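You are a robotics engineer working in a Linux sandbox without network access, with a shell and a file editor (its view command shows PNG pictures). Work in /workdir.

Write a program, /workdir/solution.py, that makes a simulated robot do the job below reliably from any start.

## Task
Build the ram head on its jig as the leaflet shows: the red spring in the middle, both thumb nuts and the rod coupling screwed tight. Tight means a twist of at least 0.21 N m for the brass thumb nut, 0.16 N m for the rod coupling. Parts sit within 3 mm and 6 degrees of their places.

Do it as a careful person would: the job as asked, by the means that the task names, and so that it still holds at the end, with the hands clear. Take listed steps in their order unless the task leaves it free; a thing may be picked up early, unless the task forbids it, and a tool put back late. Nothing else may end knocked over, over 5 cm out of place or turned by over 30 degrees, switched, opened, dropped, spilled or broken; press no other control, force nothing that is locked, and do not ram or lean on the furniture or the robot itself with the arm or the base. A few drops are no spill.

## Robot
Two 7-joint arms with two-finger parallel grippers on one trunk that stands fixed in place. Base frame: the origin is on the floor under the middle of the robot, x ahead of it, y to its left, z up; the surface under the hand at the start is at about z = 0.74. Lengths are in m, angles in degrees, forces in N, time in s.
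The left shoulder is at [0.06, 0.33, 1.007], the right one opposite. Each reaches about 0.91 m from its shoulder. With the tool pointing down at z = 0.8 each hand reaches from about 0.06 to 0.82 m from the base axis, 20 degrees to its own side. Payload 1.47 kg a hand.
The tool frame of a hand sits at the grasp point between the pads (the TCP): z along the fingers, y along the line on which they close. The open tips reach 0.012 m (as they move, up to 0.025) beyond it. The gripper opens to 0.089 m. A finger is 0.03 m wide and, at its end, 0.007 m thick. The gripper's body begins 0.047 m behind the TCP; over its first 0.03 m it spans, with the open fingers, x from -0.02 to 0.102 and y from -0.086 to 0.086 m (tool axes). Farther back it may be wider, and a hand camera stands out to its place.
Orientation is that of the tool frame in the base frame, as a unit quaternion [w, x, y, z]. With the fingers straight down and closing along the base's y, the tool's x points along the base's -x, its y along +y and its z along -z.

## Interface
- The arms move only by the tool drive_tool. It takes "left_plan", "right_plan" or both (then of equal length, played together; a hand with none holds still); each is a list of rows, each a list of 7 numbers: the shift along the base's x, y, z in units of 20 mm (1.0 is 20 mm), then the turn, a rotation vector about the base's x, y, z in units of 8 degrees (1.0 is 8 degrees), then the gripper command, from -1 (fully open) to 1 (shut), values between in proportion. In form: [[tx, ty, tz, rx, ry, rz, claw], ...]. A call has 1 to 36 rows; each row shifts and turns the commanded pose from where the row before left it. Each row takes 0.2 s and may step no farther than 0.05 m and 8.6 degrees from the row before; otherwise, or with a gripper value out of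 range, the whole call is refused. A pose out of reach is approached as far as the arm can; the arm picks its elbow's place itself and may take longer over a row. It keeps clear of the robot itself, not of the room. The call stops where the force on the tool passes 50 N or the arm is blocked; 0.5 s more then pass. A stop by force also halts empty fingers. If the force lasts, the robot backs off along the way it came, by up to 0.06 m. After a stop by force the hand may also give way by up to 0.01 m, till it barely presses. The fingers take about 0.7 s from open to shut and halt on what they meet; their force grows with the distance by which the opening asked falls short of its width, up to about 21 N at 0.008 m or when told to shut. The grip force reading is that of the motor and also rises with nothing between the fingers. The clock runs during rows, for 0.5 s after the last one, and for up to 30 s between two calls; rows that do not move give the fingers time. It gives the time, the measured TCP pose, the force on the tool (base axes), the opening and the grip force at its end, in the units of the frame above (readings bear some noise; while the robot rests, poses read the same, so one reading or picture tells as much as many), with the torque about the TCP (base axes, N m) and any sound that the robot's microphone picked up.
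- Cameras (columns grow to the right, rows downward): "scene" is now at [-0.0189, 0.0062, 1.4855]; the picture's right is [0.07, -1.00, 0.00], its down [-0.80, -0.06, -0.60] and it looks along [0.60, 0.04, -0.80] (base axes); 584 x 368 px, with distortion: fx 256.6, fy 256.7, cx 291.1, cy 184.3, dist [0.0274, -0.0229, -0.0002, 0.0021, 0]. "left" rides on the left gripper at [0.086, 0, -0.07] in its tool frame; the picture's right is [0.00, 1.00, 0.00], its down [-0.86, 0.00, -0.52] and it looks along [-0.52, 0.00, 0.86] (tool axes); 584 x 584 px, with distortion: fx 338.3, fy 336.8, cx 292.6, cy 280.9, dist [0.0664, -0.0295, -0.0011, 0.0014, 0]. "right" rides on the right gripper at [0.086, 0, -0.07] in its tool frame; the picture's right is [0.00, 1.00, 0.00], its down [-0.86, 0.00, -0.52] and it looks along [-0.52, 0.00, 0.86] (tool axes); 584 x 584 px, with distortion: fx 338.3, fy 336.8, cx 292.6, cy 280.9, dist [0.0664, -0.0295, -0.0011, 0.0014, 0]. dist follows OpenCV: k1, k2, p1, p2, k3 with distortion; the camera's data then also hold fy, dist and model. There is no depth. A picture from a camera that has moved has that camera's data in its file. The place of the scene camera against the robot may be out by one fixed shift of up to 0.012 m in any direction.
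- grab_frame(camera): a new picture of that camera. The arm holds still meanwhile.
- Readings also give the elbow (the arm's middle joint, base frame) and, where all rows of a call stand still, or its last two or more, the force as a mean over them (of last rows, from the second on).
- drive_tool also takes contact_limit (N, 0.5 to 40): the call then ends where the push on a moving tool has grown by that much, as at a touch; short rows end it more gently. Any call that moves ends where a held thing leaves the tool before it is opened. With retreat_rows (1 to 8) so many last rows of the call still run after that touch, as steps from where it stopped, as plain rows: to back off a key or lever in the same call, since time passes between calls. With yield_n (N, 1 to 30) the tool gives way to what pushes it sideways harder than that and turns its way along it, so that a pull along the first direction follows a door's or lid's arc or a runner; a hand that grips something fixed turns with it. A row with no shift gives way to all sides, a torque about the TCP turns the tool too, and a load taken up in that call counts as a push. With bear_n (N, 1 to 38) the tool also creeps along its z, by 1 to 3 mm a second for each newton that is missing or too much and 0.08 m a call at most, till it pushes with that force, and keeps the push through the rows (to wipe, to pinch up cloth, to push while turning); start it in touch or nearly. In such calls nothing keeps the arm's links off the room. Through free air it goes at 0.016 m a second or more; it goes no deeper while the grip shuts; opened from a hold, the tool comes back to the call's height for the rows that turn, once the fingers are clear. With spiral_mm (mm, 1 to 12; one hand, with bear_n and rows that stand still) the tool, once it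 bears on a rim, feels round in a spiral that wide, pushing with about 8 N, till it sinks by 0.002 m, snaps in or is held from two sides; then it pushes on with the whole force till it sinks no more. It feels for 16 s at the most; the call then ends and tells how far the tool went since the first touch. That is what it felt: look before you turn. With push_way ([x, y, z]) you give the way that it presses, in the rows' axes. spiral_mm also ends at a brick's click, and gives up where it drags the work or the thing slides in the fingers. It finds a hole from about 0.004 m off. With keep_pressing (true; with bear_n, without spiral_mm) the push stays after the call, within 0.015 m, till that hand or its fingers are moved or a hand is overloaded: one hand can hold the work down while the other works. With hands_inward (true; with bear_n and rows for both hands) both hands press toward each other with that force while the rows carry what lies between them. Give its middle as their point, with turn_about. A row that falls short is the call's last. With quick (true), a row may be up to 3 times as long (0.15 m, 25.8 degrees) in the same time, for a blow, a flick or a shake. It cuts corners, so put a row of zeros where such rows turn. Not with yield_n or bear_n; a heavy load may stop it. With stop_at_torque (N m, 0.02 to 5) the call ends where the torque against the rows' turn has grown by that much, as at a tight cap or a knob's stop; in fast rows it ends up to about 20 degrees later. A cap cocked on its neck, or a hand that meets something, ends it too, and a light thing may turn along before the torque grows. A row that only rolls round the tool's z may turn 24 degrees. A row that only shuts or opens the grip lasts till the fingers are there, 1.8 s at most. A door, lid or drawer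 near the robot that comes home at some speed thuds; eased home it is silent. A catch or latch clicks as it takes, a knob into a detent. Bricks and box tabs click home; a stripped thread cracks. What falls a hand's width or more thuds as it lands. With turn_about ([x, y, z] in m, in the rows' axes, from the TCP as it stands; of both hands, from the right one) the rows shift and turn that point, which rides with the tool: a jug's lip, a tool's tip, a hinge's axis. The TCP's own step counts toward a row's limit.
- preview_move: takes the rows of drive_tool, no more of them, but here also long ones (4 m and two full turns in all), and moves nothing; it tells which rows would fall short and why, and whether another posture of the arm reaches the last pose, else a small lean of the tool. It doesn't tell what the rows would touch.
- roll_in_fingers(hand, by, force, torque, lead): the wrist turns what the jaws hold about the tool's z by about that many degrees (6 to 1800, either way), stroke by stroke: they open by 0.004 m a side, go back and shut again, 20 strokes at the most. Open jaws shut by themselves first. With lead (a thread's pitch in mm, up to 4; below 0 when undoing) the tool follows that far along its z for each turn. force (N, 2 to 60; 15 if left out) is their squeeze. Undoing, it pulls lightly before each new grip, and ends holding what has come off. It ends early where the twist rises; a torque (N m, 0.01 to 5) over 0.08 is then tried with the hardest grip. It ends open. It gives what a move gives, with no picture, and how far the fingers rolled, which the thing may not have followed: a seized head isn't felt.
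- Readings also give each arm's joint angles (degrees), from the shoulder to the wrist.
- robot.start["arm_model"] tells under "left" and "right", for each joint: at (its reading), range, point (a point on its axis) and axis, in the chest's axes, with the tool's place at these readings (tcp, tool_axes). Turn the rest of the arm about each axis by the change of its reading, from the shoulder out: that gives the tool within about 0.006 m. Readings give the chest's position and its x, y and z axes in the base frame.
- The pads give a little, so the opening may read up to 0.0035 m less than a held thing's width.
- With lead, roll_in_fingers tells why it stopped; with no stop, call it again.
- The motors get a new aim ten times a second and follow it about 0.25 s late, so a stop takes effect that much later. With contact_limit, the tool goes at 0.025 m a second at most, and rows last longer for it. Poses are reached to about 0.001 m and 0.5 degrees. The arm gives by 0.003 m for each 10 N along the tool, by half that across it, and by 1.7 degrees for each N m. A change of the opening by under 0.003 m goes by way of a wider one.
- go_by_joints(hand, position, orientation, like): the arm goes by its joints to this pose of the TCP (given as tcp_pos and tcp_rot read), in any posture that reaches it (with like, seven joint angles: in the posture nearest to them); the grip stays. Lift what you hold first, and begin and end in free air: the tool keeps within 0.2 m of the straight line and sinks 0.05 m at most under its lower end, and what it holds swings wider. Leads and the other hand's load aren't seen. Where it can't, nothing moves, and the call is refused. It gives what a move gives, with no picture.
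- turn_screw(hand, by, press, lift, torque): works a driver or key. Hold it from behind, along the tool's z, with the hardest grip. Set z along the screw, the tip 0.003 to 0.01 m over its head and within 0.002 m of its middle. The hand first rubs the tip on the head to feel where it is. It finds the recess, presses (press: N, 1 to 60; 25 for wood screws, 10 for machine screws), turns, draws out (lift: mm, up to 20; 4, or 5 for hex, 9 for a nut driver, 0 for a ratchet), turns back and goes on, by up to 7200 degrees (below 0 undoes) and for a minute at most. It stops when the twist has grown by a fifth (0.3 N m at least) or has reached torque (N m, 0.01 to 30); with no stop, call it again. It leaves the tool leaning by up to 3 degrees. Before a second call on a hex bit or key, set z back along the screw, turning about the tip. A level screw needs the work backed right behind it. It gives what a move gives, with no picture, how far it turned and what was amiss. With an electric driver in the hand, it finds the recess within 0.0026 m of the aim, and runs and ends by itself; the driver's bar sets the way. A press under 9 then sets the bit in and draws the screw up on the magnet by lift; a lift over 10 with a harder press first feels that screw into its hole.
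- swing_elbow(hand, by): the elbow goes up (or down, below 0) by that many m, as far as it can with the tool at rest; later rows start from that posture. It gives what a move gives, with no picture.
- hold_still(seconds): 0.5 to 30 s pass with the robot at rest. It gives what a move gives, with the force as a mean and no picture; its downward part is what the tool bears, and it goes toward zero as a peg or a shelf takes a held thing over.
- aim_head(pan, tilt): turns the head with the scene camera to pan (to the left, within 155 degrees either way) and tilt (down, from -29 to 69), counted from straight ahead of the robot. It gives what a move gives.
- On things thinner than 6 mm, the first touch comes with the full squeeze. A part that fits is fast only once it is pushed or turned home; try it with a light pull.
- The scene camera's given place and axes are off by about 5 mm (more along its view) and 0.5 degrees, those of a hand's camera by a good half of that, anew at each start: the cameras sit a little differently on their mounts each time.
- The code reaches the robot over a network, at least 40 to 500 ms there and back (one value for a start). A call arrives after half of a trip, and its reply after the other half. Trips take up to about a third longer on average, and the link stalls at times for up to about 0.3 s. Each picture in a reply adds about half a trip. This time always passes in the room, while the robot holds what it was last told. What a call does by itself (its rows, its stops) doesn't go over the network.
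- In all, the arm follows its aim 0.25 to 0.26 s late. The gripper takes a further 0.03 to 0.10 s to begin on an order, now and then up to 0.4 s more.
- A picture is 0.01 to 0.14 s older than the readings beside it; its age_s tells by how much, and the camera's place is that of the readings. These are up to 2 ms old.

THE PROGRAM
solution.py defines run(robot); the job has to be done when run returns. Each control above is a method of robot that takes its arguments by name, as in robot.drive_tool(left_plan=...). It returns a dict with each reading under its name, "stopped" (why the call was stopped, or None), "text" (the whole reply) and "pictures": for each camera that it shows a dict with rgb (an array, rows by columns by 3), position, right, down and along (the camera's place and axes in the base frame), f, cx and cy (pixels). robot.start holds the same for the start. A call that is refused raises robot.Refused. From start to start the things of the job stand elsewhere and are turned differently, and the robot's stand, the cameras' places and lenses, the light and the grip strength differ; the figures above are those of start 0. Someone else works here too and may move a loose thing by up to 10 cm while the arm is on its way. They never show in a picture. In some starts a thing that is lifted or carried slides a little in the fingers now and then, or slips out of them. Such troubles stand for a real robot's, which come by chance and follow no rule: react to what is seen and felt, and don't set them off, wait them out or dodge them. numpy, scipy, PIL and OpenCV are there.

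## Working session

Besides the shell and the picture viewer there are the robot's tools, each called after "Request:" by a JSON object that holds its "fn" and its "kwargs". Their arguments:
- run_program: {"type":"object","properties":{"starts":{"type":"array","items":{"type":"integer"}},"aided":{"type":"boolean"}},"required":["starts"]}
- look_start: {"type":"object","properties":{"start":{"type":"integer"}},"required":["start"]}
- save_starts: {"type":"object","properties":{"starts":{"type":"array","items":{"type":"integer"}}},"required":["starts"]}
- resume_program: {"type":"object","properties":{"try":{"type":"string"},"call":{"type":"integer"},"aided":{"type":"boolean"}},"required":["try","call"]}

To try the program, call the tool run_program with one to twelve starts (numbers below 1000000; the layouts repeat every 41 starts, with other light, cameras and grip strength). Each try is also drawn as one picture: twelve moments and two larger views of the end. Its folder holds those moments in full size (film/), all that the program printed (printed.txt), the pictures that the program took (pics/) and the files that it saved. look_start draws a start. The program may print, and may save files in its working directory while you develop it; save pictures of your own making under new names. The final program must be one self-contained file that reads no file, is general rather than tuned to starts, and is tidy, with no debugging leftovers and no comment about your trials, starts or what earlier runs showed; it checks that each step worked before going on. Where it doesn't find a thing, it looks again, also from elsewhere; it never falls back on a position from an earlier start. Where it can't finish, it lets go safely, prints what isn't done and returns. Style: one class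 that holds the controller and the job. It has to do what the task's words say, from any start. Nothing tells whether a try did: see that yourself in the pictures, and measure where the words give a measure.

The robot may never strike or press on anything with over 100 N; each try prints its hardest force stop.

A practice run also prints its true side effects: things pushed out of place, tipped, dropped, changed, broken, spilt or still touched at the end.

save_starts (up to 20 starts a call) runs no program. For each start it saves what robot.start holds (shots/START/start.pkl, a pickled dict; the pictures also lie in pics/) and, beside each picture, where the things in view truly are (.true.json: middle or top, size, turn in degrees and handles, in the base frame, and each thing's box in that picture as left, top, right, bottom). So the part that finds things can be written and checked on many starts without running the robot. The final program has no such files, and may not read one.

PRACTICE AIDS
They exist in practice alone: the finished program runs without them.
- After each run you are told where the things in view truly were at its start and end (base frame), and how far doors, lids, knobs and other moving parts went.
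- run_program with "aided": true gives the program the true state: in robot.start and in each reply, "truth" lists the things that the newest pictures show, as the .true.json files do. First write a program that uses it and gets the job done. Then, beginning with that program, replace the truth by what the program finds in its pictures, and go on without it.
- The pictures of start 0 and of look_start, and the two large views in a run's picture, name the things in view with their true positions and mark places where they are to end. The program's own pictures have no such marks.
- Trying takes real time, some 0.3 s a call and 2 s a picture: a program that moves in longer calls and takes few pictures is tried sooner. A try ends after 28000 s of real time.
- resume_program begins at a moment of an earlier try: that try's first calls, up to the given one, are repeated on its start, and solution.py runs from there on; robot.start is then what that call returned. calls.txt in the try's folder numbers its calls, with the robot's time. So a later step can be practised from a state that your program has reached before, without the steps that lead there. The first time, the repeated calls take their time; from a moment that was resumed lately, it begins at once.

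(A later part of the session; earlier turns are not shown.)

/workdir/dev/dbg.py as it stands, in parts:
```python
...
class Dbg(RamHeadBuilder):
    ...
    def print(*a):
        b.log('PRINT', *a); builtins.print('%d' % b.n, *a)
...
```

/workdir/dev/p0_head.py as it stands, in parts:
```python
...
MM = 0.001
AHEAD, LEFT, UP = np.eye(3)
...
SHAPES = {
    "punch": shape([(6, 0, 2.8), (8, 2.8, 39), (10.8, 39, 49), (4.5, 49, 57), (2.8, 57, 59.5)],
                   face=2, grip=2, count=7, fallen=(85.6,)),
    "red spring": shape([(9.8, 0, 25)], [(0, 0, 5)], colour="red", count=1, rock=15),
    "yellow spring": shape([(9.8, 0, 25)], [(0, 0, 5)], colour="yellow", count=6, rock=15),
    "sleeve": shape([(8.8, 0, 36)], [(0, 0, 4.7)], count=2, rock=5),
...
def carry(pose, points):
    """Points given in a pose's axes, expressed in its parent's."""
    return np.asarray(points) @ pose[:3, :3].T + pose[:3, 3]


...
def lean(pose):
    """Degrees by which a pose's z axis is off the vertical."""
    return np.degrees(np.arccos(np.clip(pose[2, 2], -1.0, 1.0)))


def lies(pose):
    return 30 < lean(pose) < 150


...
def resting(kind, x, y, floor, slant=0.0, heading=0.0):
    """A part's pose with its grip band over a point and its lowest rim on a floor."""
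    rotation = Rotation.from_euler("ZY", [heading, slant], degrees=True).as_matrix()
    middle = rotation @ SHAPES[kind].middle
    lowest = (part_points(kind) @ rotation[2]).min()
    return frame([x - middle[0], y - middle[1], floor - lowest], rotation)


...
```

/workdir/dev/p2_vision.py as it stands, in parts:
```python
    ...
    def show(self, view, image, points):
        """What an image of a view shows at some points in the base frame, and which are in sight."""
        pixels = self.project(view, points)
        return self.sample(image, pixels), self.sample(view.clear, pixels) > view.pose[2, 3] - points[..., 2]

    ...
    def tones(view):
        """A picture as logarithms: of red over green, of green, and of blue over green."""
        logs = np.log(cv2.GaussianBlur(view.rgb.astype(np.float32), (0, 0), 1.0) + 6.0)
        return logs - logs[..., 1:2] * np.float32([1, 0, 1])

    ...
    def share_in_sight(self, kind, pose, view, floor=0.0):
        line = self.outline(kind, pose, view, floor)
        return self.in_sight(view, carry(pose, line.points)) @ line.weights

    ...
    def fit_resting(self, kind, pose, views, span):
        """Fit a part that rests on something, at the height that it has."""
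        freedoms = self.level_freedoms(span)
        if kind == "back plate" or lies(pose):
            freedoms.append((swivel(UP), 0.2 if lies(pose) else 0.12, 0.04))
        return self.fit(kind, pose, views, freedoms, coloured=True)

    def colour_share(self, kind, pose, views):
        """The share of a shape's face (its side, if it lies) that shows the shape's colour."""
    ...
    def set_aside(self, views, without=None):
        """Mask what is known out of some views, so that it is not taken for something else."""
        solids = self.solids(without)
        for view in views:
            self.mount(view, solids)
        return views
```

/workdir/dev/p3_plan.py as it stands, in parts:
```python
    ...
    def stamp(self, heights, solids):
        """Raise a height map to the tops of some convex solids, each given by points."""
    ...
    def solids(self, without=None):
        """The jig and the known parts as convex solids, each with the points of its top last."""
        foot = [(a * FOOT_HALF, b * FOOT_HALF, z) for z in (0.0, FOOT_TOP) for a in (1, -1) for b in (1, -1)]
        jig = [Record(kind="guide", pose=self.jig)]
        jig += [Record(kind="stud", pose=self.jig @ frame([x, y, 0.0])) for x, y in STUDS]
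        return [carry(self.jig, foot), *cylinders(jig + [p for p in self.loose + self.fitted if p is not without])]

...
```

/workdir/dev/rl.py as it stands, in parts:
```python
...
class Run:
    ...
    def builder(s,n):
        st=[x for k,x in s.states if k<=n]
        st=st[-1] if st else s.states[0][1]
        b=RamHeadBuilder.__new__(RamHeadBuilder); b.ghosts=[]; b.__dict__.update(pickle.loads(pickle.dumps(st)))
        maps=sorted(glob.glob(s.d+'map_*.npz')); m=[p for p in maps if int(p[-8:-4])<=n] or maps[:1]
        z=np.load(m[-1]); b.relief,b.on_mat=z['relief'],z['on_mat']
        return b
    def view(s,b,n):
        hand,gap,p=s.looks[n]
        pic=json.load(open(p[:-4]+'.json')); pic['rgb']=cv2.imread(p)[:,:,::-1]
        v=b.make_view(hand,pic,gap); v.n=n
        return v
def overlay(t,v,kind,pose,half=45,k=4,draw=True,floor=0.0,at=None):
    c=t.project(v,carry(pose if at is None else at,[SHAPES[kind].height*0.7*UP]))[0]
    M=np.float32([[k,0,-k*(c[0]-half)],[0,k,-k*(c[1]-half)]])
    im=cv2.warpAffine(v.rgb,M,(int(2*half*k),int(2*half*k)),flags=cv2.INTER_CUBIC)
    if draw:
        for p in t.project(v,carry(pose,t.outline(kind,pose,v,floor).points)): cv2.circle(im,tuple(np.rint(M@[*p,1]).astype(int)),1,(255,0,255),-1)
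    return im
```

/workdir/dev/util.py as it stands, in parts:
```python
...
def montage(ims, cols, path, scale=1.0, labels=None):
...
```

View /tmp/m.png

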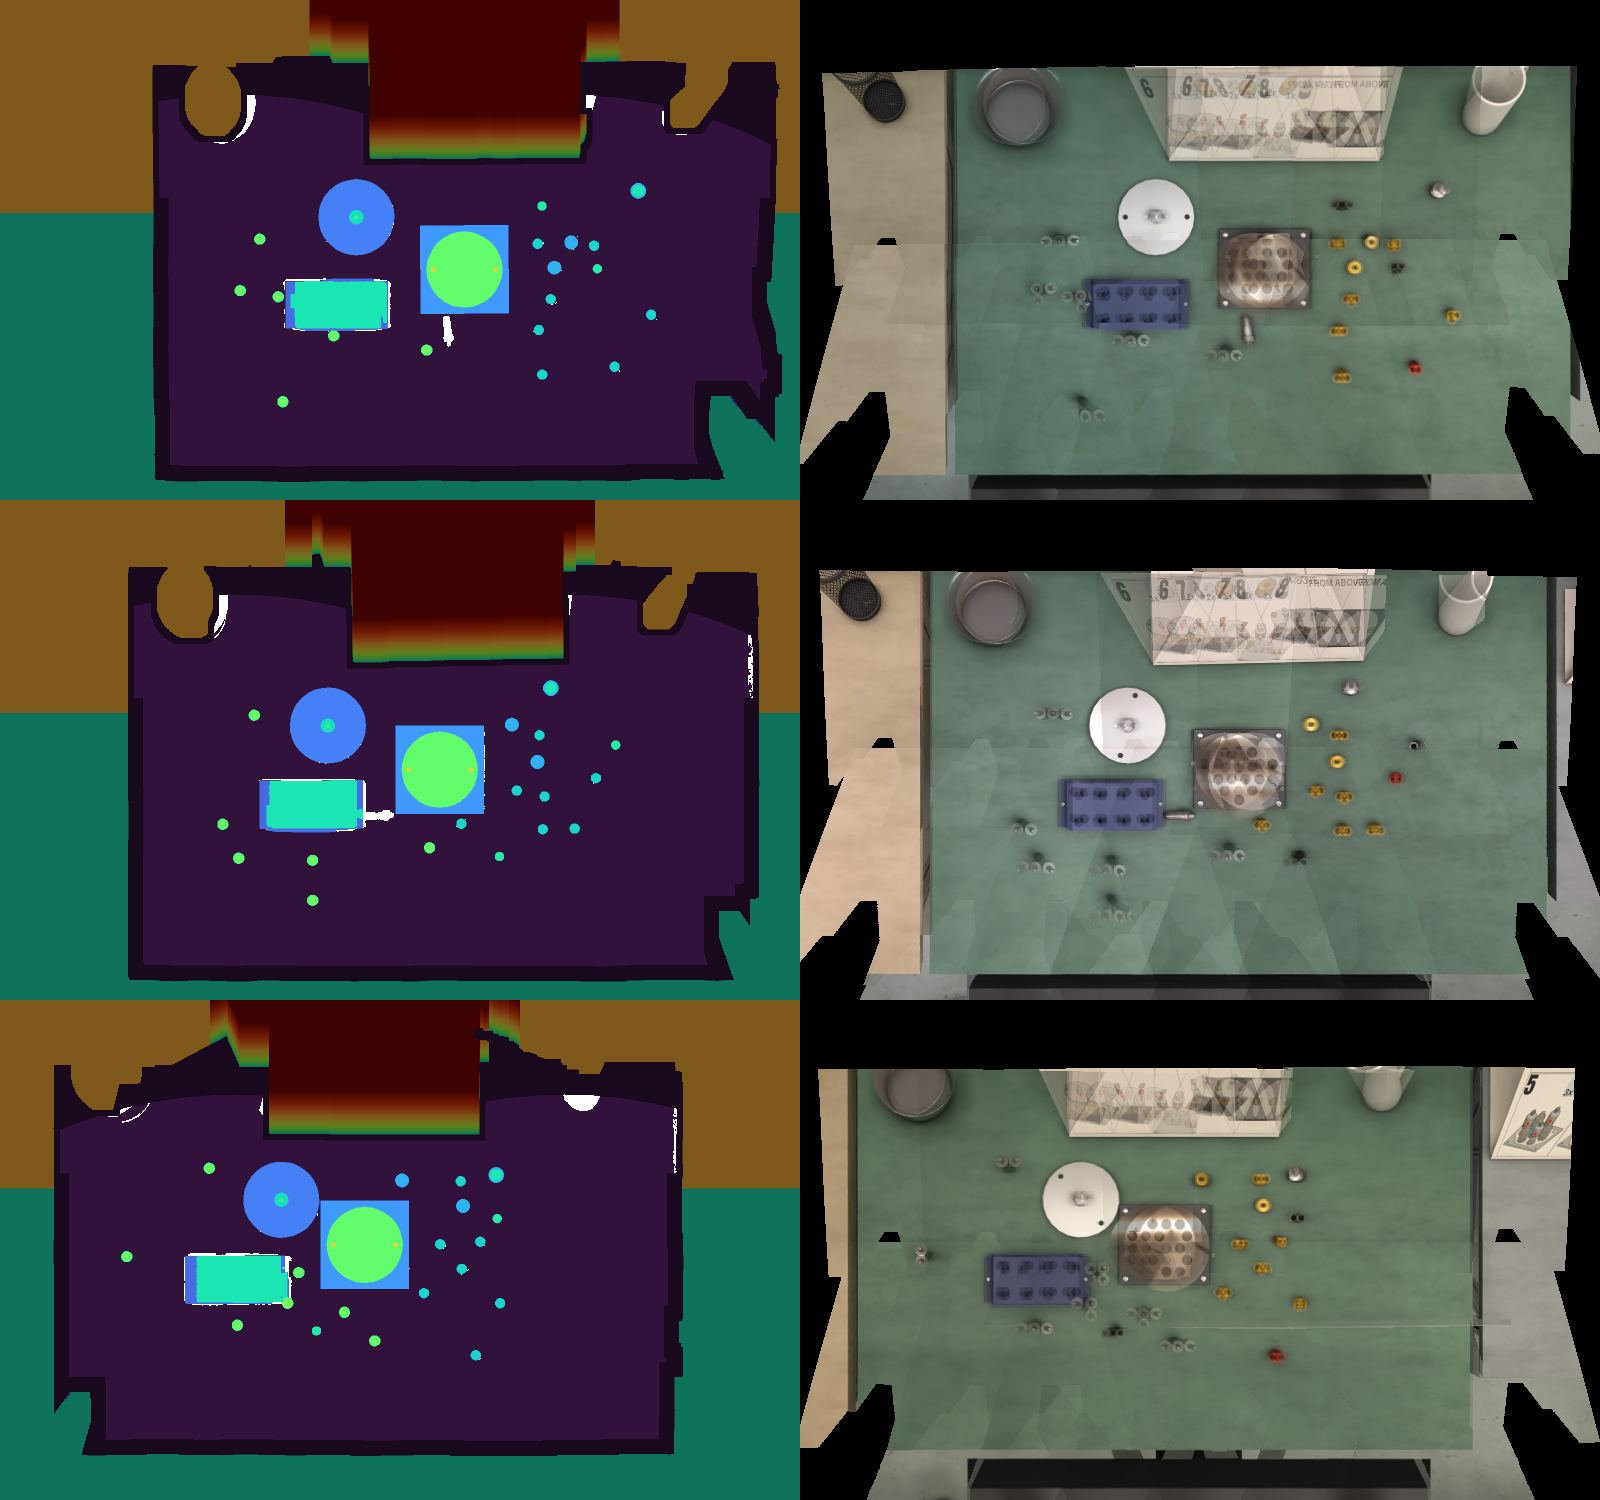

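```bash
cd /workdir/dev; cat > a13.py <<'EOF'
from rl import *
NAME={'punch':'punch','red spring':'red spring','yellow spring':'yellow spring','sleeve':'sleeve','back plate':'back plate','thumb nut':'nut','coupling':'coupling'}
res={}
for name in sys.argv[1:]:
    r=Run('014_start'+name)
    for nt in r.notes:
        if nt['tag']!='hover': continue
        b=r.builder(nt['n']); v=r.view(b,nt['n']); kind=nt['kind']
        b.relief[b.stamp(np.zeros_like(b.relief),b.solids()[:4])>0]=b.bench
        part=min(b.loose,key=lambda p:abs(p.pose-nt['before']).sum())
        p0,s0=b.fit_resting(kind,nt['before'],[v],12*MM)
        b.set_aside([v],part)
        p,s=b.fit_resting(kind,nt['before'],[v],12*MM)
        c=carry(p,SHAPES[kind].height/2*UP)
        T=[a for a in nt['truth'] if NAME[kind] in a['name']]
        t=min(T,key=lambda a:norm(a['centre']-c)) if T else None
        e=norm(t['centre']-c)*1000 if t else -1
        print('%-13s %s %2s %4d lean %3.0f old %.2f plain %.2f masked %.2f col %.2f vis %.2f d %.1f err %.1f tilt %s'%(kind,'L' if lies(p) else 'S',name,nt['n'],lean(p),nt['score'],s0,s,b.colour_share(kind,p,[v]),b.share_in_sight(kind,p,v),1000*norm((p-p0)[:3,3]),e,t and t.get('tilt')),flush=True)
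EOF
(timeout 570 python3 a13.py 1 3 5 > /tmp/o1 2>&1 &  timeout 570 python3 a13.py 7 8 18 > /tmp/o2 2>&1; wait); cat /tmp/o1 /tmp/o2 | sort > /tmp/hov.txt; wc -l /tmp/hov.txt; awk '{k=$1" "substr($0,15,1); split($0,a,"masked "); s=a[2]+0; split($0,b,"err "); e=b[2]+0; if (e>=0 && e<3 && $0 ~ /tilt None/) {n[k]++; if(!(k in m)||s<m[k])m[k]=s; if (e>me[k]) me[k]=e} else print} END{for(k in n) print k,n[k],m[k],me[k]}' /tmp/hov.txt
```

```text
170 /tmp/hov.txt
back plate    S  1  673 lean   0 old 0.76 plain 1.17 masked 1.17 col 0.93 vis 0.96 d 0.0 err 1.2 tilt 0
back plate    S  1 1368 lean   0 old 0.26 plain 0.47 masked 0.47 col 0.93 vis 0.84 d 0.0 err 20.2 tilt 21
back plate    S  5  658 lean   0 old 0.73 plain 1.13 masked 1.13 col 1.00 vis 0.87 d 0.0 err 1.8 tilt 0
back plate    S  5  712 lean   0 old 0.75 plain 1.15 masked 1.15 col 0.93 vis 0.96 d 0.0 err 1.5 tilt 0
back plate    S  8  802 lean   0 old 0.70 plain 1.10 masked 1.10 col 0.85 vis 0.94 d 0.0 err 1.3 tilt 0
back plate    S  8  857 lean   0 old 0.68 plain 1.08 masked 1.08 col 0.92 vis 0.82 d 0.0 err 1.4 tilt 0
back plate    S 18 1051 lean   0 old 0.72 plain 1.12 masked 1.12 col 1.00 vis 0.95 d 0.0 err 1.3 tilt 0
back plate    S 18 1105 lean   0 old 0.55 plain 0.87 masked 0.92 col 1.00 vis 0.81 d 0.0 err 4.5 tilt 3
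coupling      L  8 1170 lean 104 old 0.68 plain 0.66 masked 0.66 col 0.81 vis 1.00 d 0.0 err -1.0 tilt None
coupling      L 18 1518 lean 102 old 0.31 plain 0.32 masked 0.27 col 1.00 vis 0.97 d 0.3 err -1.0 tilt None
coupling      S  8 1112 lean   0 old 0.51 plain 0.84 masked 0.84 col 0.94 vis 1.00 d 0.0 err -1.0 tilt None
coupling      S  8 1186 lean   0 old 0.54 plain 0.73 masked 0.73 col 0.25 vis 1.00 d 0.0 err -1.0 tilt None
coupling      S  8 1189 lean   0 old 0.53 plain 0.69 masked 0.69 col 0.00 vis 1.00 d 0.0 err -1.0 tilt None
coupling      S 18 1316 lean   0 old 0.51 plain 0.84 masked 0.84 col 1.00 vis 1.00 d 0.0 err -1.0 tilt None
punch         L  1  233 lean  86 old 0.72 plain 0.65 masked 0.65 col 1.00 vis 1.00 d 0.0 err 1.1 tilt 85
punch         L  1  249 lean  86 old 0.74 plain 0.74 masked 0.74 col 1.00 vis 1.00 d 0.0 err 0.9 tilt 85
punch         L  1  252 lean  86 old 0.79 plain 0.83 masked 0.83 col 1.00 vis 1.00 d 0.0 err 1.1 tilt 85
punch         L  5  237 lean  86 old 0.85 plain 0.78 masked 0.78 col 1.00 vis 1.00 d 0.0 err 1.5 tilt 85
punch         L  7  254 lean  86 old 0.42 plain 0.46 masked 0.46 col 1.00 vis 1.00 d 0.0 err 102.4 tilt 74
punch         L  7  331 lean  99 old 0.34 plain 0.27 masked 0.27 col 1.00 vis 1.00 d 0.0 err 102.7 tilt 74
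punch         L  7  334 lean  99 old 0.29 plain 0.25 masked 0.25 col 0.94 vis 1.00 d 0.0 err 100.1 tilt 74
punch         L  7  404 lean  91 old 0.34 plain 0.36 masked 0.38 col 1.00 vis 0.93 d 0.1 err 2.5 tilt 74
punch         L  7  407 lean  91 old 0.38 plain 0.40 masked 0.41 col 1.00 vis 0.90 d 0.0 err 2.4 tilt 74
punch         L  7  423 lean  86 old 0.25 plain 0.30 masked 0.30 col 1.00 vis 1.00 d 0.0 err 4.2 tilt 85
punch         L  7  470 lean  86 old 0.75 plain 0.72 masked 0.72 col 1.00 vis 1.00 d 0.0 err 1.4 tilt 85
punch         L  7  820 lean  86 old 0.23 plain 0.27 masked 0.27 col 1.00 vis 1.00 d 0.0 err 310.2 tilt 0
punch         L  7  890 lean  86 old 0.09 plain 0.11 masked 0.11 col 0.00 vis 1.00 d 0.0 err 255.4 tilt 0
punch         L 18  317 lean  86 old 0.64 plain 0.57 masked 0.57 col 1.00 vis 1.00 d 0.0 err 0.8 tilt 85
punch         L 18  386 lean  86 old 0.78 plain 0.80 masked 0.80 col 1.00 vis 1.00 d 0.0 err 1.2 tilt 85
punch         L 18  456 lean  86 old 0.51 plain 0.46 masked 0.51 col 1.00 vis 0.84 d 0.0 err 1.3 tilt 85
punch         L 18  473 lean  86 old 0.77 plain 0.78 masked 0.83 col 1.00 vis 1.00 d 0.0 err 1.6 tilt 85
punch         L 18  525 lean  86 old 0.74 plain 0.72 masked 0.72 col 1.00 vis 1.00 d 0.0 err 0.5 tilt 85
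punch         L 18  576 lean  86 old 0.72 plain 0.72 masked 0.72 col 1.00 vis 1.00 d 0.0 err 1.0 tilt 85
punch         L 18  610 lean  86 old 0.78 plain 0.80 masked 0.81 col 1.00 vis 1.00 d 0.0 err 0.7 tilt 85
punch         L 18  626 lean  86 old 0.66 plain 0.61 masked 0.61 col 1.00 vis 1.00 d 0.0 err 1.2 tilt 85
punch         S  1   67 lean   0 old 0.56 plain 0.80 masked 0.80 col 1.00 vis 1.00 d 0.0 err 1.0 tilt 0
punch         S  1   85 lean   0 old 0.63 plain 0.88 masked 0.86 col 1.00 vis 0.79 d 0.0 err 0.6 tilt 0
punch         S  1  138 lean   0 old 0.64 plain 0.88 masked 0.88 col 1.00 vis 1.00 d 0.0 err 1.1 tilt 0
punch         S  1  156 lean   0 old 0.63 plain 0.87 masked 0.87 col 1.00 vis 1.00 d 0.0 err 0.6 tilt 0
punch         S  1  175 lean   0 old 0.61 plain 0.85 masked 0.85 col 1.00 vis 1.00 d 0.0 err 1.3 tilt 0
punch         S  1  194 lean   0 old 0.66 plain 0.91 masked 0.91 col 1.00 vis 1.00 d 0.0 err 0.8 tilt 0
punch         S  1  214 lean   0 old 0.62 plain 0.79 masked 0.88 col 1.00 vis 0.81 d 0.0 err 1.0 tilt 0
punch         S  1  269 lean   0 old 0.63 plain 0.88 masked 0.88 col 1.00 vis 1.00 d 0.0 err 0.8 tilt 0
punch         S  3   68 lean   0 old 0.54 plain 0.79 masked 0.79 col 1.00 vis 1.00 d 0.0 err 1.6 tilt 0
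punch         S  3   86 lean   0 old 0.50 plain 0.74 masked 0.74 col 1.00 vis 1.00 d 0.0 err 0.9 tilt 0
punch         S  3  104 lean   0 old 0.54 plain 0.79 masked 0.79 col 1.00 vis 1.00 d 0.0 err 1.1 tilt 0
punch         S  3  178 lean   0 old 0.54 plain 0.77 masked 0.77 col 1.00 vis 1.00 d 0.0 err 0.7 tilt 0
punch         S  3  253 lean   0 old 0.56 plain 0.79 masked 0.79 col 1.00 vis 1.00 d 0.0 err 0.8 tilt 0
punch         S  3  340 lean   0 old 0.51 plain 0.73 masked 0.73 col 1.00 vis 1.00 d 0.0 err 1.8 tilt 0
punch         S  3  427 lean   0 old 0.51 plain 0.76 masked 0.76 col 1.00 vis 1.00 d 0.0 err 1.1 tilt 0
punch         S  3  514 lean   0 old 0.56 plain 0.81 masked 0.81 col 1.00 vis 1.00 d 0.0 err 1.1 tilt 0
punch         S  3  601 lean   0 old 0.50 plain 0.74 masked 0.74 col 1.00 vis 1.00 d 0.0 err 0.8 tilt 0
punch         S  3  688 lean   0 old 0.53 plain 0.78 masked 0.78 col 1.00 vis 1.00 d 0.0 err 1.1 tilt 0
punch         S  3  775 lean   0 old 0.52 plain 0.76 masked 0.76 col 1.00 vis 1.00 d 0.0 err 0.7 tilt 0
punch         S  3  862 lean   0 old 0.59 plain 0.82 masked 0.82 col 1.00 vis 1.00 d 0.0 err 1.5 tilt 0
punch         S  3  949 lean   0 old 0.55 plain 0.76 masked 0.76 col 1.00 vis 1.00 d 0.0 err 0.7 tilt 0
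punch         S  3 1036 lean   0 old 0.56 plain 0.74 masked 0.74 col 1.00 vis 1.00 d 0.0 err 1.5 tilt 0
punch         S  5   70 lean   0 old 0.62 plain 0.87 masked 0.87 col 1.00 vis 1.00 d 0.0 err 1.0 tilt 0
punch         S  5   88 lean   0 old 0.54 plain 0.71 masked 0.71 col 1.00 vis 1.00 d 0.0 err 0.9 tilt 0
punch         S  5  107 lean   0 old 0.58 plain 0.82 masked 0.82 col 1.00 vis 1.00 d 0.0 err 1.4 tilt 0
punch         S  5  161 lean   0 old 0.58 plain 0.83 masked 0.83 col 1.00 vis 1.00 d 0.0 err 1.5 tilt 0
punch         S  5  180 lean   0 old 0.60 plain 0.84 masked 0.84 col 1.00 vis 1.00 d 0.0 err 1.1 tilt 0
punch         S  5  199 lean   0 old 0.61 plain 0.83 masked 0.83 col 1.00 vis 1.00 d 0.0 err 1.0 tilt 0
punch         S  5  218 lean   0 old 0.59 plain 0.82 masked 0.82 col 1.00 vis 1.00 d 0.0 err 1.1 tilt 0
punch         S  5  252 lean   0 old 0.66 plain 0.90 masked 0.90 col 1.00 vis 1.00 d 0.0 err 1.4 tilt 0
punch         S  7   67 lean   0 old 0.56 plain 0.80 masked 0.80 col 1.00 vis 1.00 d 0.0 err 1.2 tilt 0
punch         S  7   85 lean   0 old 0.67 plain 0.93 masked 0.93 col 1.00 vis 1.00 d 0.0 err 1.2 tilt 0
punch         S  7  105 lean   0 old 0.61 plain 0.92 masked 0.92 col 1.00 vis 1.00 d 0.0 err 0.9 tilt 0
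punch         S  7  179 lean   0 old 0.69 plain 1.09 masked 1.09 col 1.00 vis 1.00 d 0.0 err 1.5 tilt 0
punch         S  7  198 lean   0 old 0.63 plain 0.89 masked 0.89 col 1.00 vis 1.00 d 0.0 err 1.1 tilt 0
punch         S  7  216 lean   0 old 0.53 plain 0.86 masked 0.89 col 1.00 vis 0.96 d 0.0 err 0.7 tilt 0
punch         S  7  235 lean   0 old 0.61 plain 0.91 masked 0.91 col 1.00 vis 1.00 d 0.0 err 0.7 tilt 0
punch         S  7  487 lean   0 old 0.62 plain 0.86 masked 0.86 col 1.00 vis 1.00 d 0.0 err 1.5 tilt 0
punch         S  8   67 lean   0 old 0.57 plain 0.82 masked 0.82 col 1.00 vis 1.00 d 0.0 err 1.5 tilt 0
punch         S  8   85 lean   0 old 0.56 plain 0.74 masked 0.72 col 1.00 vis 0.68 d 0.0 err 1.4 tilt 0
punch         S  8  159 lean   0 old 0.43 plain 0.70 masked 0.70 col 1.00 vis 1.00 d 0.0 err 0.3 tilt 0
punch         S  8  176 lean   0 old 0.63 plain 0.87 masked 0.87 col 1.00 vis 1.00 d 0.0 err 1.1 tilt 0
punch         S  8  194 lean   0 old 0.60 plain 0.84 masked 0.84 col 1.00 vis 1.00 d 0.0 err 1.3 tilt 0
punch         S  8  213 lean   0 old 0.59 plain 0.83 masked 0.83 col 1.00 vis 1.00 d 0.0 err 0.8 tilt 0
punch         S  8  232 lean   0 old 0.60 plain 0.75 masked 0.75 col 1.00 vis 1.00 d 0.0 err 0.9 tilt 0
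punch         S  8  250 lean   0 old 0.64 plain 0.79 masked 0.79 col 1.00 vis 1.00 d 0.0 err 0.9 tilt 0
punch         S  8  269 lean   0 old 0.62 plain 1.02 masked 1.02 col 1.00 vis 1.00 d 0.0 err 1.1 tilt 0
punch         S 18   67 lean   0 old 0.52 plain 0.77 masked 0.77 col 1.00 vis 1.00 d 0.0 err 0.4 tilt 0
punch         S 18   85 lean   0 old 0.62 plain 0.84 masked 0.84 col 1.00 vis 1.00 d 0.0 err 1.0 tilt 0
punch         S 18  105 lean   0 old 0.59 plain 0.80 masked 0.80 col 1.00 vis 1.00 d 0.0 err 0.7 tilt 0
punch         S 18  155 lean   0 old 0.69 plain 0.98 masked 0.98 col 1.00 vis 1.00 d 0.0 err 0.8 tilt 0
punch         S 18  205 lean   0 old 0.59 plain 0.85 masked 0.85 col 1.00 vis 1.00 d 0.0 err 1.2 tilt 0
punch         S 18  226 lean   0 old 0.59 plain 0.84 masked 0.84 col 1.00 vis 1.00 d 0.0 err 0.9 tilt 0
punch         S 18  279 lean   0 old 0.59 plain 0.84 masked 0.84 col 1.00 vis 1.00 d 0.0 err 0.9 tilt 0
punch         S 18  298 lean   0 old 0.67 plain 0.84 masked 0.84 col 1.00 vis 1.00 d 0.0 err 1.0 tilt 0
punch         S 18  333 lean   0 old 0.63 plain 0.88 masked 0.88 col 1.00 vis 1.00 d 0.0 err 0.7 tilt 0
punch         S 18  401 lean   0 old 0.55 plain 0.81 masked 0.81 col 1.00 vis 1.00 d 0.0 err 1.2 tilt 0
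punch         S 18  591 lean   0 old 0.62 plain 0.86 masked 0.86 col 1.00 vis 1.00 d 0.0 err 0.8 tilt 0
punch         S 18  642 lean   0 old 0.65 plain 0.90 masked 0.90 col 1.00 vis 1.00 d 0.0 err 1.2 tilt 0
red spring    L  8  429 lean  96 old 1.02 plain 1.02 masked 1.04 col 1.00 vis 0.63 d 2.9 err 1.8 tilt 87
red spring    L  8  446 lean  90 old 1.06 plain 1.04 masked 1.04 col 1.00 vis 1.00 d 0.0 err 1.3 tilt 90
red spring    S  1  288 lean   0 old 0.86 plain 1.26 masked 1.26 col 1.00 vis 1.00 d 0.0 err 1.6 tilt 0
red spring    S  1  343 lean   0 old 0.86 plain 1.26 masked 1.26 col 1.00 vis 1.00 d 0.0 err 1.3 tilt 0
red spring    S  5  271 lean   0 old 0.84 plain 1.24 masked 1.24 col 1.00 vis 1.00 d 0.0 err 1.9 tilt 0
red spring    S  5  325 lean   0 old 0.85 plain 1.25 masked 1.25 col 1.00 vis 1.00 d 0.0 err 2.1 tilt 0
red spring    S  7  506 lean   0 old 0.84 plain 1.24 masked 1.24 col 1.00 vis 1.00 d 0.0 err 1.4 tilt 0
red spring    S  7  560 lean   0 old 0.82 plain 1.22 masked 1.22 col 1.00 vis 1.00 d 0.0 err 1.6 tilt 0
red spring    S  8  290 lean   0 old 0.85 plain 1.25 masked 1.25 col 1.00 vis 1.00 d 0.0 err 1.5 tilt 0
red spring    S  8  464 lean   0 old 0.87 plain 1.27 masked 1.27 col 1.00 vis 1.00 d 0.0 err 1.6 tilt 180
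red spring    S  8  467 lean   0 old 0.86 plain 1.26 masked 1.26 col 1.00 vis 1.00 d 0.0 err 1.6 tilt 180
red spring    S 18  661 lean   0 old 0.86 plain 1.26 masked 1.26 col 1.00 vis 1.00 d 0.0 err 1.3 tilt 0
red spring    S 18  715 lean   0 old 0.85 plain 1.25 masked 1.25 col 1.00 vis 1.00 d 0.0 err 1.4 tilt 0
sleeve        S  1  531 lean   0 old 0.76 plain 0.94 masked 0.94 col 1.00 vis 1.00 d 0.0 err 89.5 tilt 0
sleeve        S  1  585 lean   0 old 0.80 plain 1.01 masked 1.01 col 1.00 vis 1.00 d 0.0 err 1.0 tilt 0
sleeve        S  1  604 lean   0 old 0.18 plain 0.41 masked 0.00 col 1.00 vis 0.14 d 0.1 err 52.3 tilt 0
sleeve        S  1  651 lean   0 old 0.63 plain 0.53 masked 0.65 col 1.00 vis 0.91 d 0.0 err 51.9 tilt 0
sleeve        S  5  514 lean   0 old 0.79 plain 0.98 masked 0.98 col 1.00 vis 1.00 d 0.0 err 1.3 tilt 0
sleeve        S  5  566 lean   0 old 0.78 plain 0.98 masked 0.98 col 1.00 vis 1.00 d 0.0 err 1.6 tilt 0
sleeve        S  5  616 lean   0 old 0.66 plain 0.87 masked 0.87 col 1.00 vis 1.00 d 0.0 err 1.3 tilt 0
sleeve        S  5  635 lean   0 old 0.70 plain 0.96 masked 0.96 col 1.00 vis 1.00 d 0.0 err 1.6 tilt 0
sleeve        S  8  709 lean   0 old 0.75 plain 0.94 masked 0.94 col 1.00 vis 1.00 d 0.0 err 1.0 tilt 0
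sleeve        S  8  764 lean   0 old 0.75 plain 0.94 masked 0.94 col 1.00 vis 1.00 d 0.0 err 1.3 tilt 0
sleeve        S  8  783 lean   0 old 0.74 plain 0.88 masked 0.91 col 1.00 vis 0.98 d 0.0 err 1.2 tilt 0
sleeve        S 18  957 lean   0 old 0.75 plain 0.93 masked 0.93 col 1.00 vis 1.00 d 0.0 err 1.3 tilt 0
sleeve        S 18 1010 lean   0 old 0.71 plain 0.91 masked 0.91 col 1.00 vis 1.00 d 0.0 err 169.3 tilt 0
sleeve        S 18 1029 lean   0 old 0.79 plain 1.00 masked 1.00 col 1.00 vis 1.00 d 0.0 err 1.3 tilt 0
thumb nut     L  5  899 lean  31 old 0.73 plain 0.76 masked 0.76 col 0.88 vis 1.00 d 0.0 err 7.3 tilt 180
thumb nut     S  5  731 lean   0 old 0.75 plain 1.15 masked 1.15 col 1.00 vis 1.00 d 0.0 err 1.4 tilt 0
thumb nut     S  5  781 lean   0 old 0.72 plain 1.12 masked 1.12 col 1.00 vis 1.00 d 0.0 err 1.4 tilt 0
thumb nut     S  5  830 lean   0 old 0.75 plain 1.15 masked 1.15 col 1.00 vis 1.00 d 0.0 err 1.2 tilt 0
thumb nut     S  5  846 lean   0 old 0.79 plain 1.19 masked 1.19 col 1.00 vis 1.00 d 0.0 err 1.3 tilt 0
thumb nut     S  5  914 lean   0 old 0.65 plain 1.05 masked 1.05 col 1.00 vis 1.00 d 0.0 err 3.4 tilt 180
thumb nut     S  8  876 lean   0 old 0.70 plain 1.10 masked 1.10 col 1.00 vis 1.00 d 0.0 err -1.0 tilt None
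thumb nut     S  8  929 lean   0 old 0.78 plain 1.18 masked 1.18 col 1.00 vis 1.00 d 0.0 err -1.0 tilt None
thumb nut     S  8  985 lean   0 old 0.77 plain 1.17 masked 1.17 col 1.00 vis 1.00 d 0.0 err -1.0 tilt None
thumb nut     S  8 1035 lean   0 old 0.80 plain 1.20 masked 1.20 col 1.00 vis 1.00 d 0.0 err -1.0 tilt None
thumb nut     S 18 1124 lean   0 old 0.78 plain 1.18 masked 1.18 col 1.00 vis 1.00 d 0.0 err -1.0 tilt None
thumb nut     S 18 1179 lean   0 old 0.76 plain 1.16 masked 1.16 col 1.00 vis 1.00 d 0.0 err -1.0 tilt None
thumb nut     S 18 1233 lean   0 old 0.75 plain 1.15 masked 1.15 col 1.00 vis 1.00 d 0.0 err -1.0 tilt None
thumb nut     S 18 1259 lean   0 old 0.70 plain 1.10 masked 1.10 col 1.00 vis 1.00 d 0.0 err -1.0 tilt None
yellow spring L  7  682 lean  90 old 0.41 plain 0.42 masked 0.44 col 1.00 vis 0.81 d 0.0 err 17.3 tilt 22
yellow spring L  7 1023 lean  90 old 0.44 plain 0.39 masked 0.38 col 1.00 vis 0.96 d 0.0 err 18.2 tilt 22
yellow spring L  7 1026 lean  90 old 0.41 plain 0.43 masked 0.44 col 1.00 vis 0.96 d 4.6 err 19.0 tilt 22
yellow spring S  1  362 lean   0 old 0.83 plain 1.23 masked 1.23 col 1.00 vis 1.00 d 0.0 err 1.3 tilt 0
yellow spring S  1  414 lean   0 old 0.85 plain 1.25 masked 1.25 col 1.00 vis 1.00 d 0.0 err 1.4 tilt 0
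yellow spring S  1  433 lean   0 old 0.84 plain 1.23 masked 1.23 col 1.00 vis 1.00 d 0.0 err 1.4 tilt 0
yellow spring S  1  452 lean   0 old 0.84 plain 1.23 masked 1.23 col 1.00 vis 1.00 d 0.0 err 1.3 tilt 0
yellow spring S  1  471 lean   0 old 0.84 plain 1.21 masked 1.24 col 1.00 vis 0.89 d 0.0 err 1.6 tilt 180
yellow spring S  1  490 lean   0 old 0.84 plain 1.24 masked 1.24 col 1.00 vis 1.00 d 0.0 err 1.5 tilt 0
yellow spring S  1  509 lean   0 old 0.85 plain 1.25 masked 1.25 col 1.00 vis 1.00 d 0.0 err 1.3 tilt 0
yellow spring S  5  344 lean   0 old 0.82 plain 1.20 masked 1.20 col 1.00 vis 1.00 d 0.0 err 1.8 tilt 0
yellow spring S  5  398 lean   0 old 0.84 plain 1.24 masked 1.24 col 1.00 vis 1.00 d 0.0 err 1.8 tilt 0
yellow spring S  5  417 lean   0 old 0.83 plain 1.23 masked 1.23 col 1.00 vis 1.00 d 0.0 err 2.0 tilt 0
yellow spring S  5  436 lean   0 old 0.84 plain 1.24 masked 1.24 col 1.00 vis 1.00 d 0.0 err 2.1 tilt 0
yellow spring S  5  455 lean   0 old 0.82 plain 1.21 masked 1.21 col 1.00 vis 1.00 d 0.0 err 1.8 tilt 0
yellow spring S  5  474 lean   0 old 0.81 plain 1.20 masked 1.20 col 1.00 vis 1.00 d 0.0 err 1.7 tilt 0
yellow spring S  5  493 lean   0 old 0.81 plain 1.21 masked 1.21 col 1.00 vis 1.00 d 0.0 err 2.0 tilt 0
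yellow spring S  7  579 lean   0 old 0.81 plain 1.19 masked 1.19 col 1.00 vis 1.00 d 0.0 err 1.5 tilt 0
yellow spring S  7  598 lean   0 old 0.81 plain 1.21 masked 1.21 col 1.00 vis 1.00 d 0.0 err 1.4 tilt 0
yellow spring S  8  486 lean   0 old 0.82 plain 1.22 masked 1.22 col 1.00 vis 1.00 d 0.0 err 1.8 tilt 0
yellow spring S  8  539 lean   0 old 0.83 plain 1.23 masked 1.23 col 1.00 vis 1.00 d 0.0 err 1.8 tilt 0
yellow spring S  8  593 lean   0 old 0.83 plain 1.22 masked 1.22 col 1.00 vis 1.00 d 0.0 err 1.5 tilt 0
yellow spring S  8  612 lean   0 old 0.84 plain 1.23 masked 1.23 col 1.00 vis 1.00 d 0.0 err 1.5 tilt 0
yellow spring S  8  631 lean   0 old 0.83 plain 1.23 masked 1.23 col 1.00 vis 1.00 d 0.0 err 1.6 tilt 0
yellow spring S  8  650 lean   0 old 0.85 plain 1.23 masked 1.23 col 1.00 vis 1.00 d 0.0 err 1.7 tilt 0
yellow spring S  8  669 lean   0 old 0.83 plain 1.21 masked 1.21 col 1.00 vis 1.00 d 0.0 err 1.9 tilt 0
yellow spring S  8  688 lean   0 old 0.84 plain 1.23 masked 1.23 col 1.00 vis 1.00 d 0.0 err 2.0 tilt 0
yellow spring S 18  734 lean   0 old 0.85 plain 1.24 masked 1.24 col 1.00 vis 1.00 d 0.0 err 1.4 tilt 0
yellow spring S 18  753 lean   0 old 0.82 plain 1.21 masked 1.21 col 1.00 vis 1.00 d 0.0 err 1.7 tilt 0
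yellow spring S 18  806 lean   0 old 0.84 plain 1.24 masked 1.24 col 1.00 vis 1.00 d 0.0 err 1.3 tilt 0
yellow spring S 18  860 lean   0 old 0.83 plain 1.23 masked 1.23 col 1.00 vis 1.00 d 0.0 err 1.5 tilt 0
yellow spring S 18  879 lean   0 old 0.85 plain 1.25 masked 1.25 col 1.00 vis 1.00 d 0.0 err 1.2 tilt 0
yellow spring S 18  898 lean   0 old 0.85 plain 1.25 masked 1.25 col 1.00 vis 1.00 d 0.0 err 1.1 tilt 0
yellow spring S 18  917 lean   0 old 0.86 plain 1.26 masked 1.26 col 1.00 vis 1.00 d 0.0 err 1.1 tilt 0
yellow spring S 18  936 lean   0 old 0.84 plain 1.24 masked 1.24 col 1.00 vis 1.00 d 0.0 err 1.0 tilt 0
```

```bash
cd /workdir/dev; grep -E "^ *(118[0-9]|119[0-9]|111[0-3]) .*(HOVER|MOVE|PRINT)" ../runs/014_start8/log.txt | cut -c1-200; cat > a14.py <<'EOF'
from rl import *
ims=[]
for name,n in (('8',1112),('8',1186),('8',1189),('5',914),('5',899),('5',846)):
    r=Run('014_start'+name); nt=[x for x in r.notes if x['n']==n][0]; b=r.builder(n); v=r.view(b,n); kind=nt['kind']
    p,s=b.fit_resting(kind,nt['before'],[v],12*MM)
    f=SHAPES[kind].face; a=np.linspace(0,6.28,8); t=b.show(v,b.tones(v)-b.mat[v.hand],carry(p,np.c_[0.77*f[0]*np.cos(a),0.77*f[0]*np.sin(a),0*a+f[2]]))[0]
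    print(n,np.median(t,0), 'flips',[round(b.fit_resting(kind,resting(kind,*carry(p,SHAPES[kind].middle)[:2],b.bench,sl),[v],6*MM)[1],2) for sl in (0,180)])
    ims.append(overlay(b,v,kind,p,half=60,k=3))
montage(ims,3,'/tmp/m.png')
EOF
python3 a14.py
```

```text
1112 2283.2   HOVER coupling score 0.51 col 1.00 shift [ 0.1 -0.1  0. ] TRUE spacer sleeve err [   5.4 -210.7  -52. ] tilt 0
1182 2400.7 MOVE coupling #19 right SEAT cost 0.6 from [0.46 0.   0.77] yaw -220 tilt 0 to [ 0.659 -0.08   0.887] yaw -130 tilt 0 across 0 depth 5.0 (1s, real 3764)
1186 2405.4   HOVER coupling score 0.54 col 1.00 shift [-3.9  3.5  0. ] TRUE ram punch err [-161.9   83.5  -25. ] tilt 0
1186 2405.4 MOVE coupling #19 right SEAT cost 0.6 from [0.456 0.004 0.77 ] yaw -220 tilt 0 to [ 0.659 -0.08   0.887] yaw -130 tilt 0 across 0 depth 5.0 (1s, real 3771)
1189 2408.1   HOVER coupling score 0.53 col 1.00 shift [-0.2  0.3  0. ] TRUE ram punch err [-162.1   83.8  -25. ] tilt 0
1112 [ 0.2456 -0.2035  0.0917] flips [0.84, 0.45]
1186 [ 0.429  -0.4045  0.0911] flips [0.71, 0.47]
1189 [ 0.4155 -0.4827  0.0892] flips [0.69, 0.44]
914 [ 0.3724  0.4845 -0.5799] flips [1.04, 1.03]
899 [ 0.44   -0.1826 -0.6723] flips [0.88, 1.02]
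846 [ 0.4036  0.1683 -0.6524] flips [1.19, 0.81]
```

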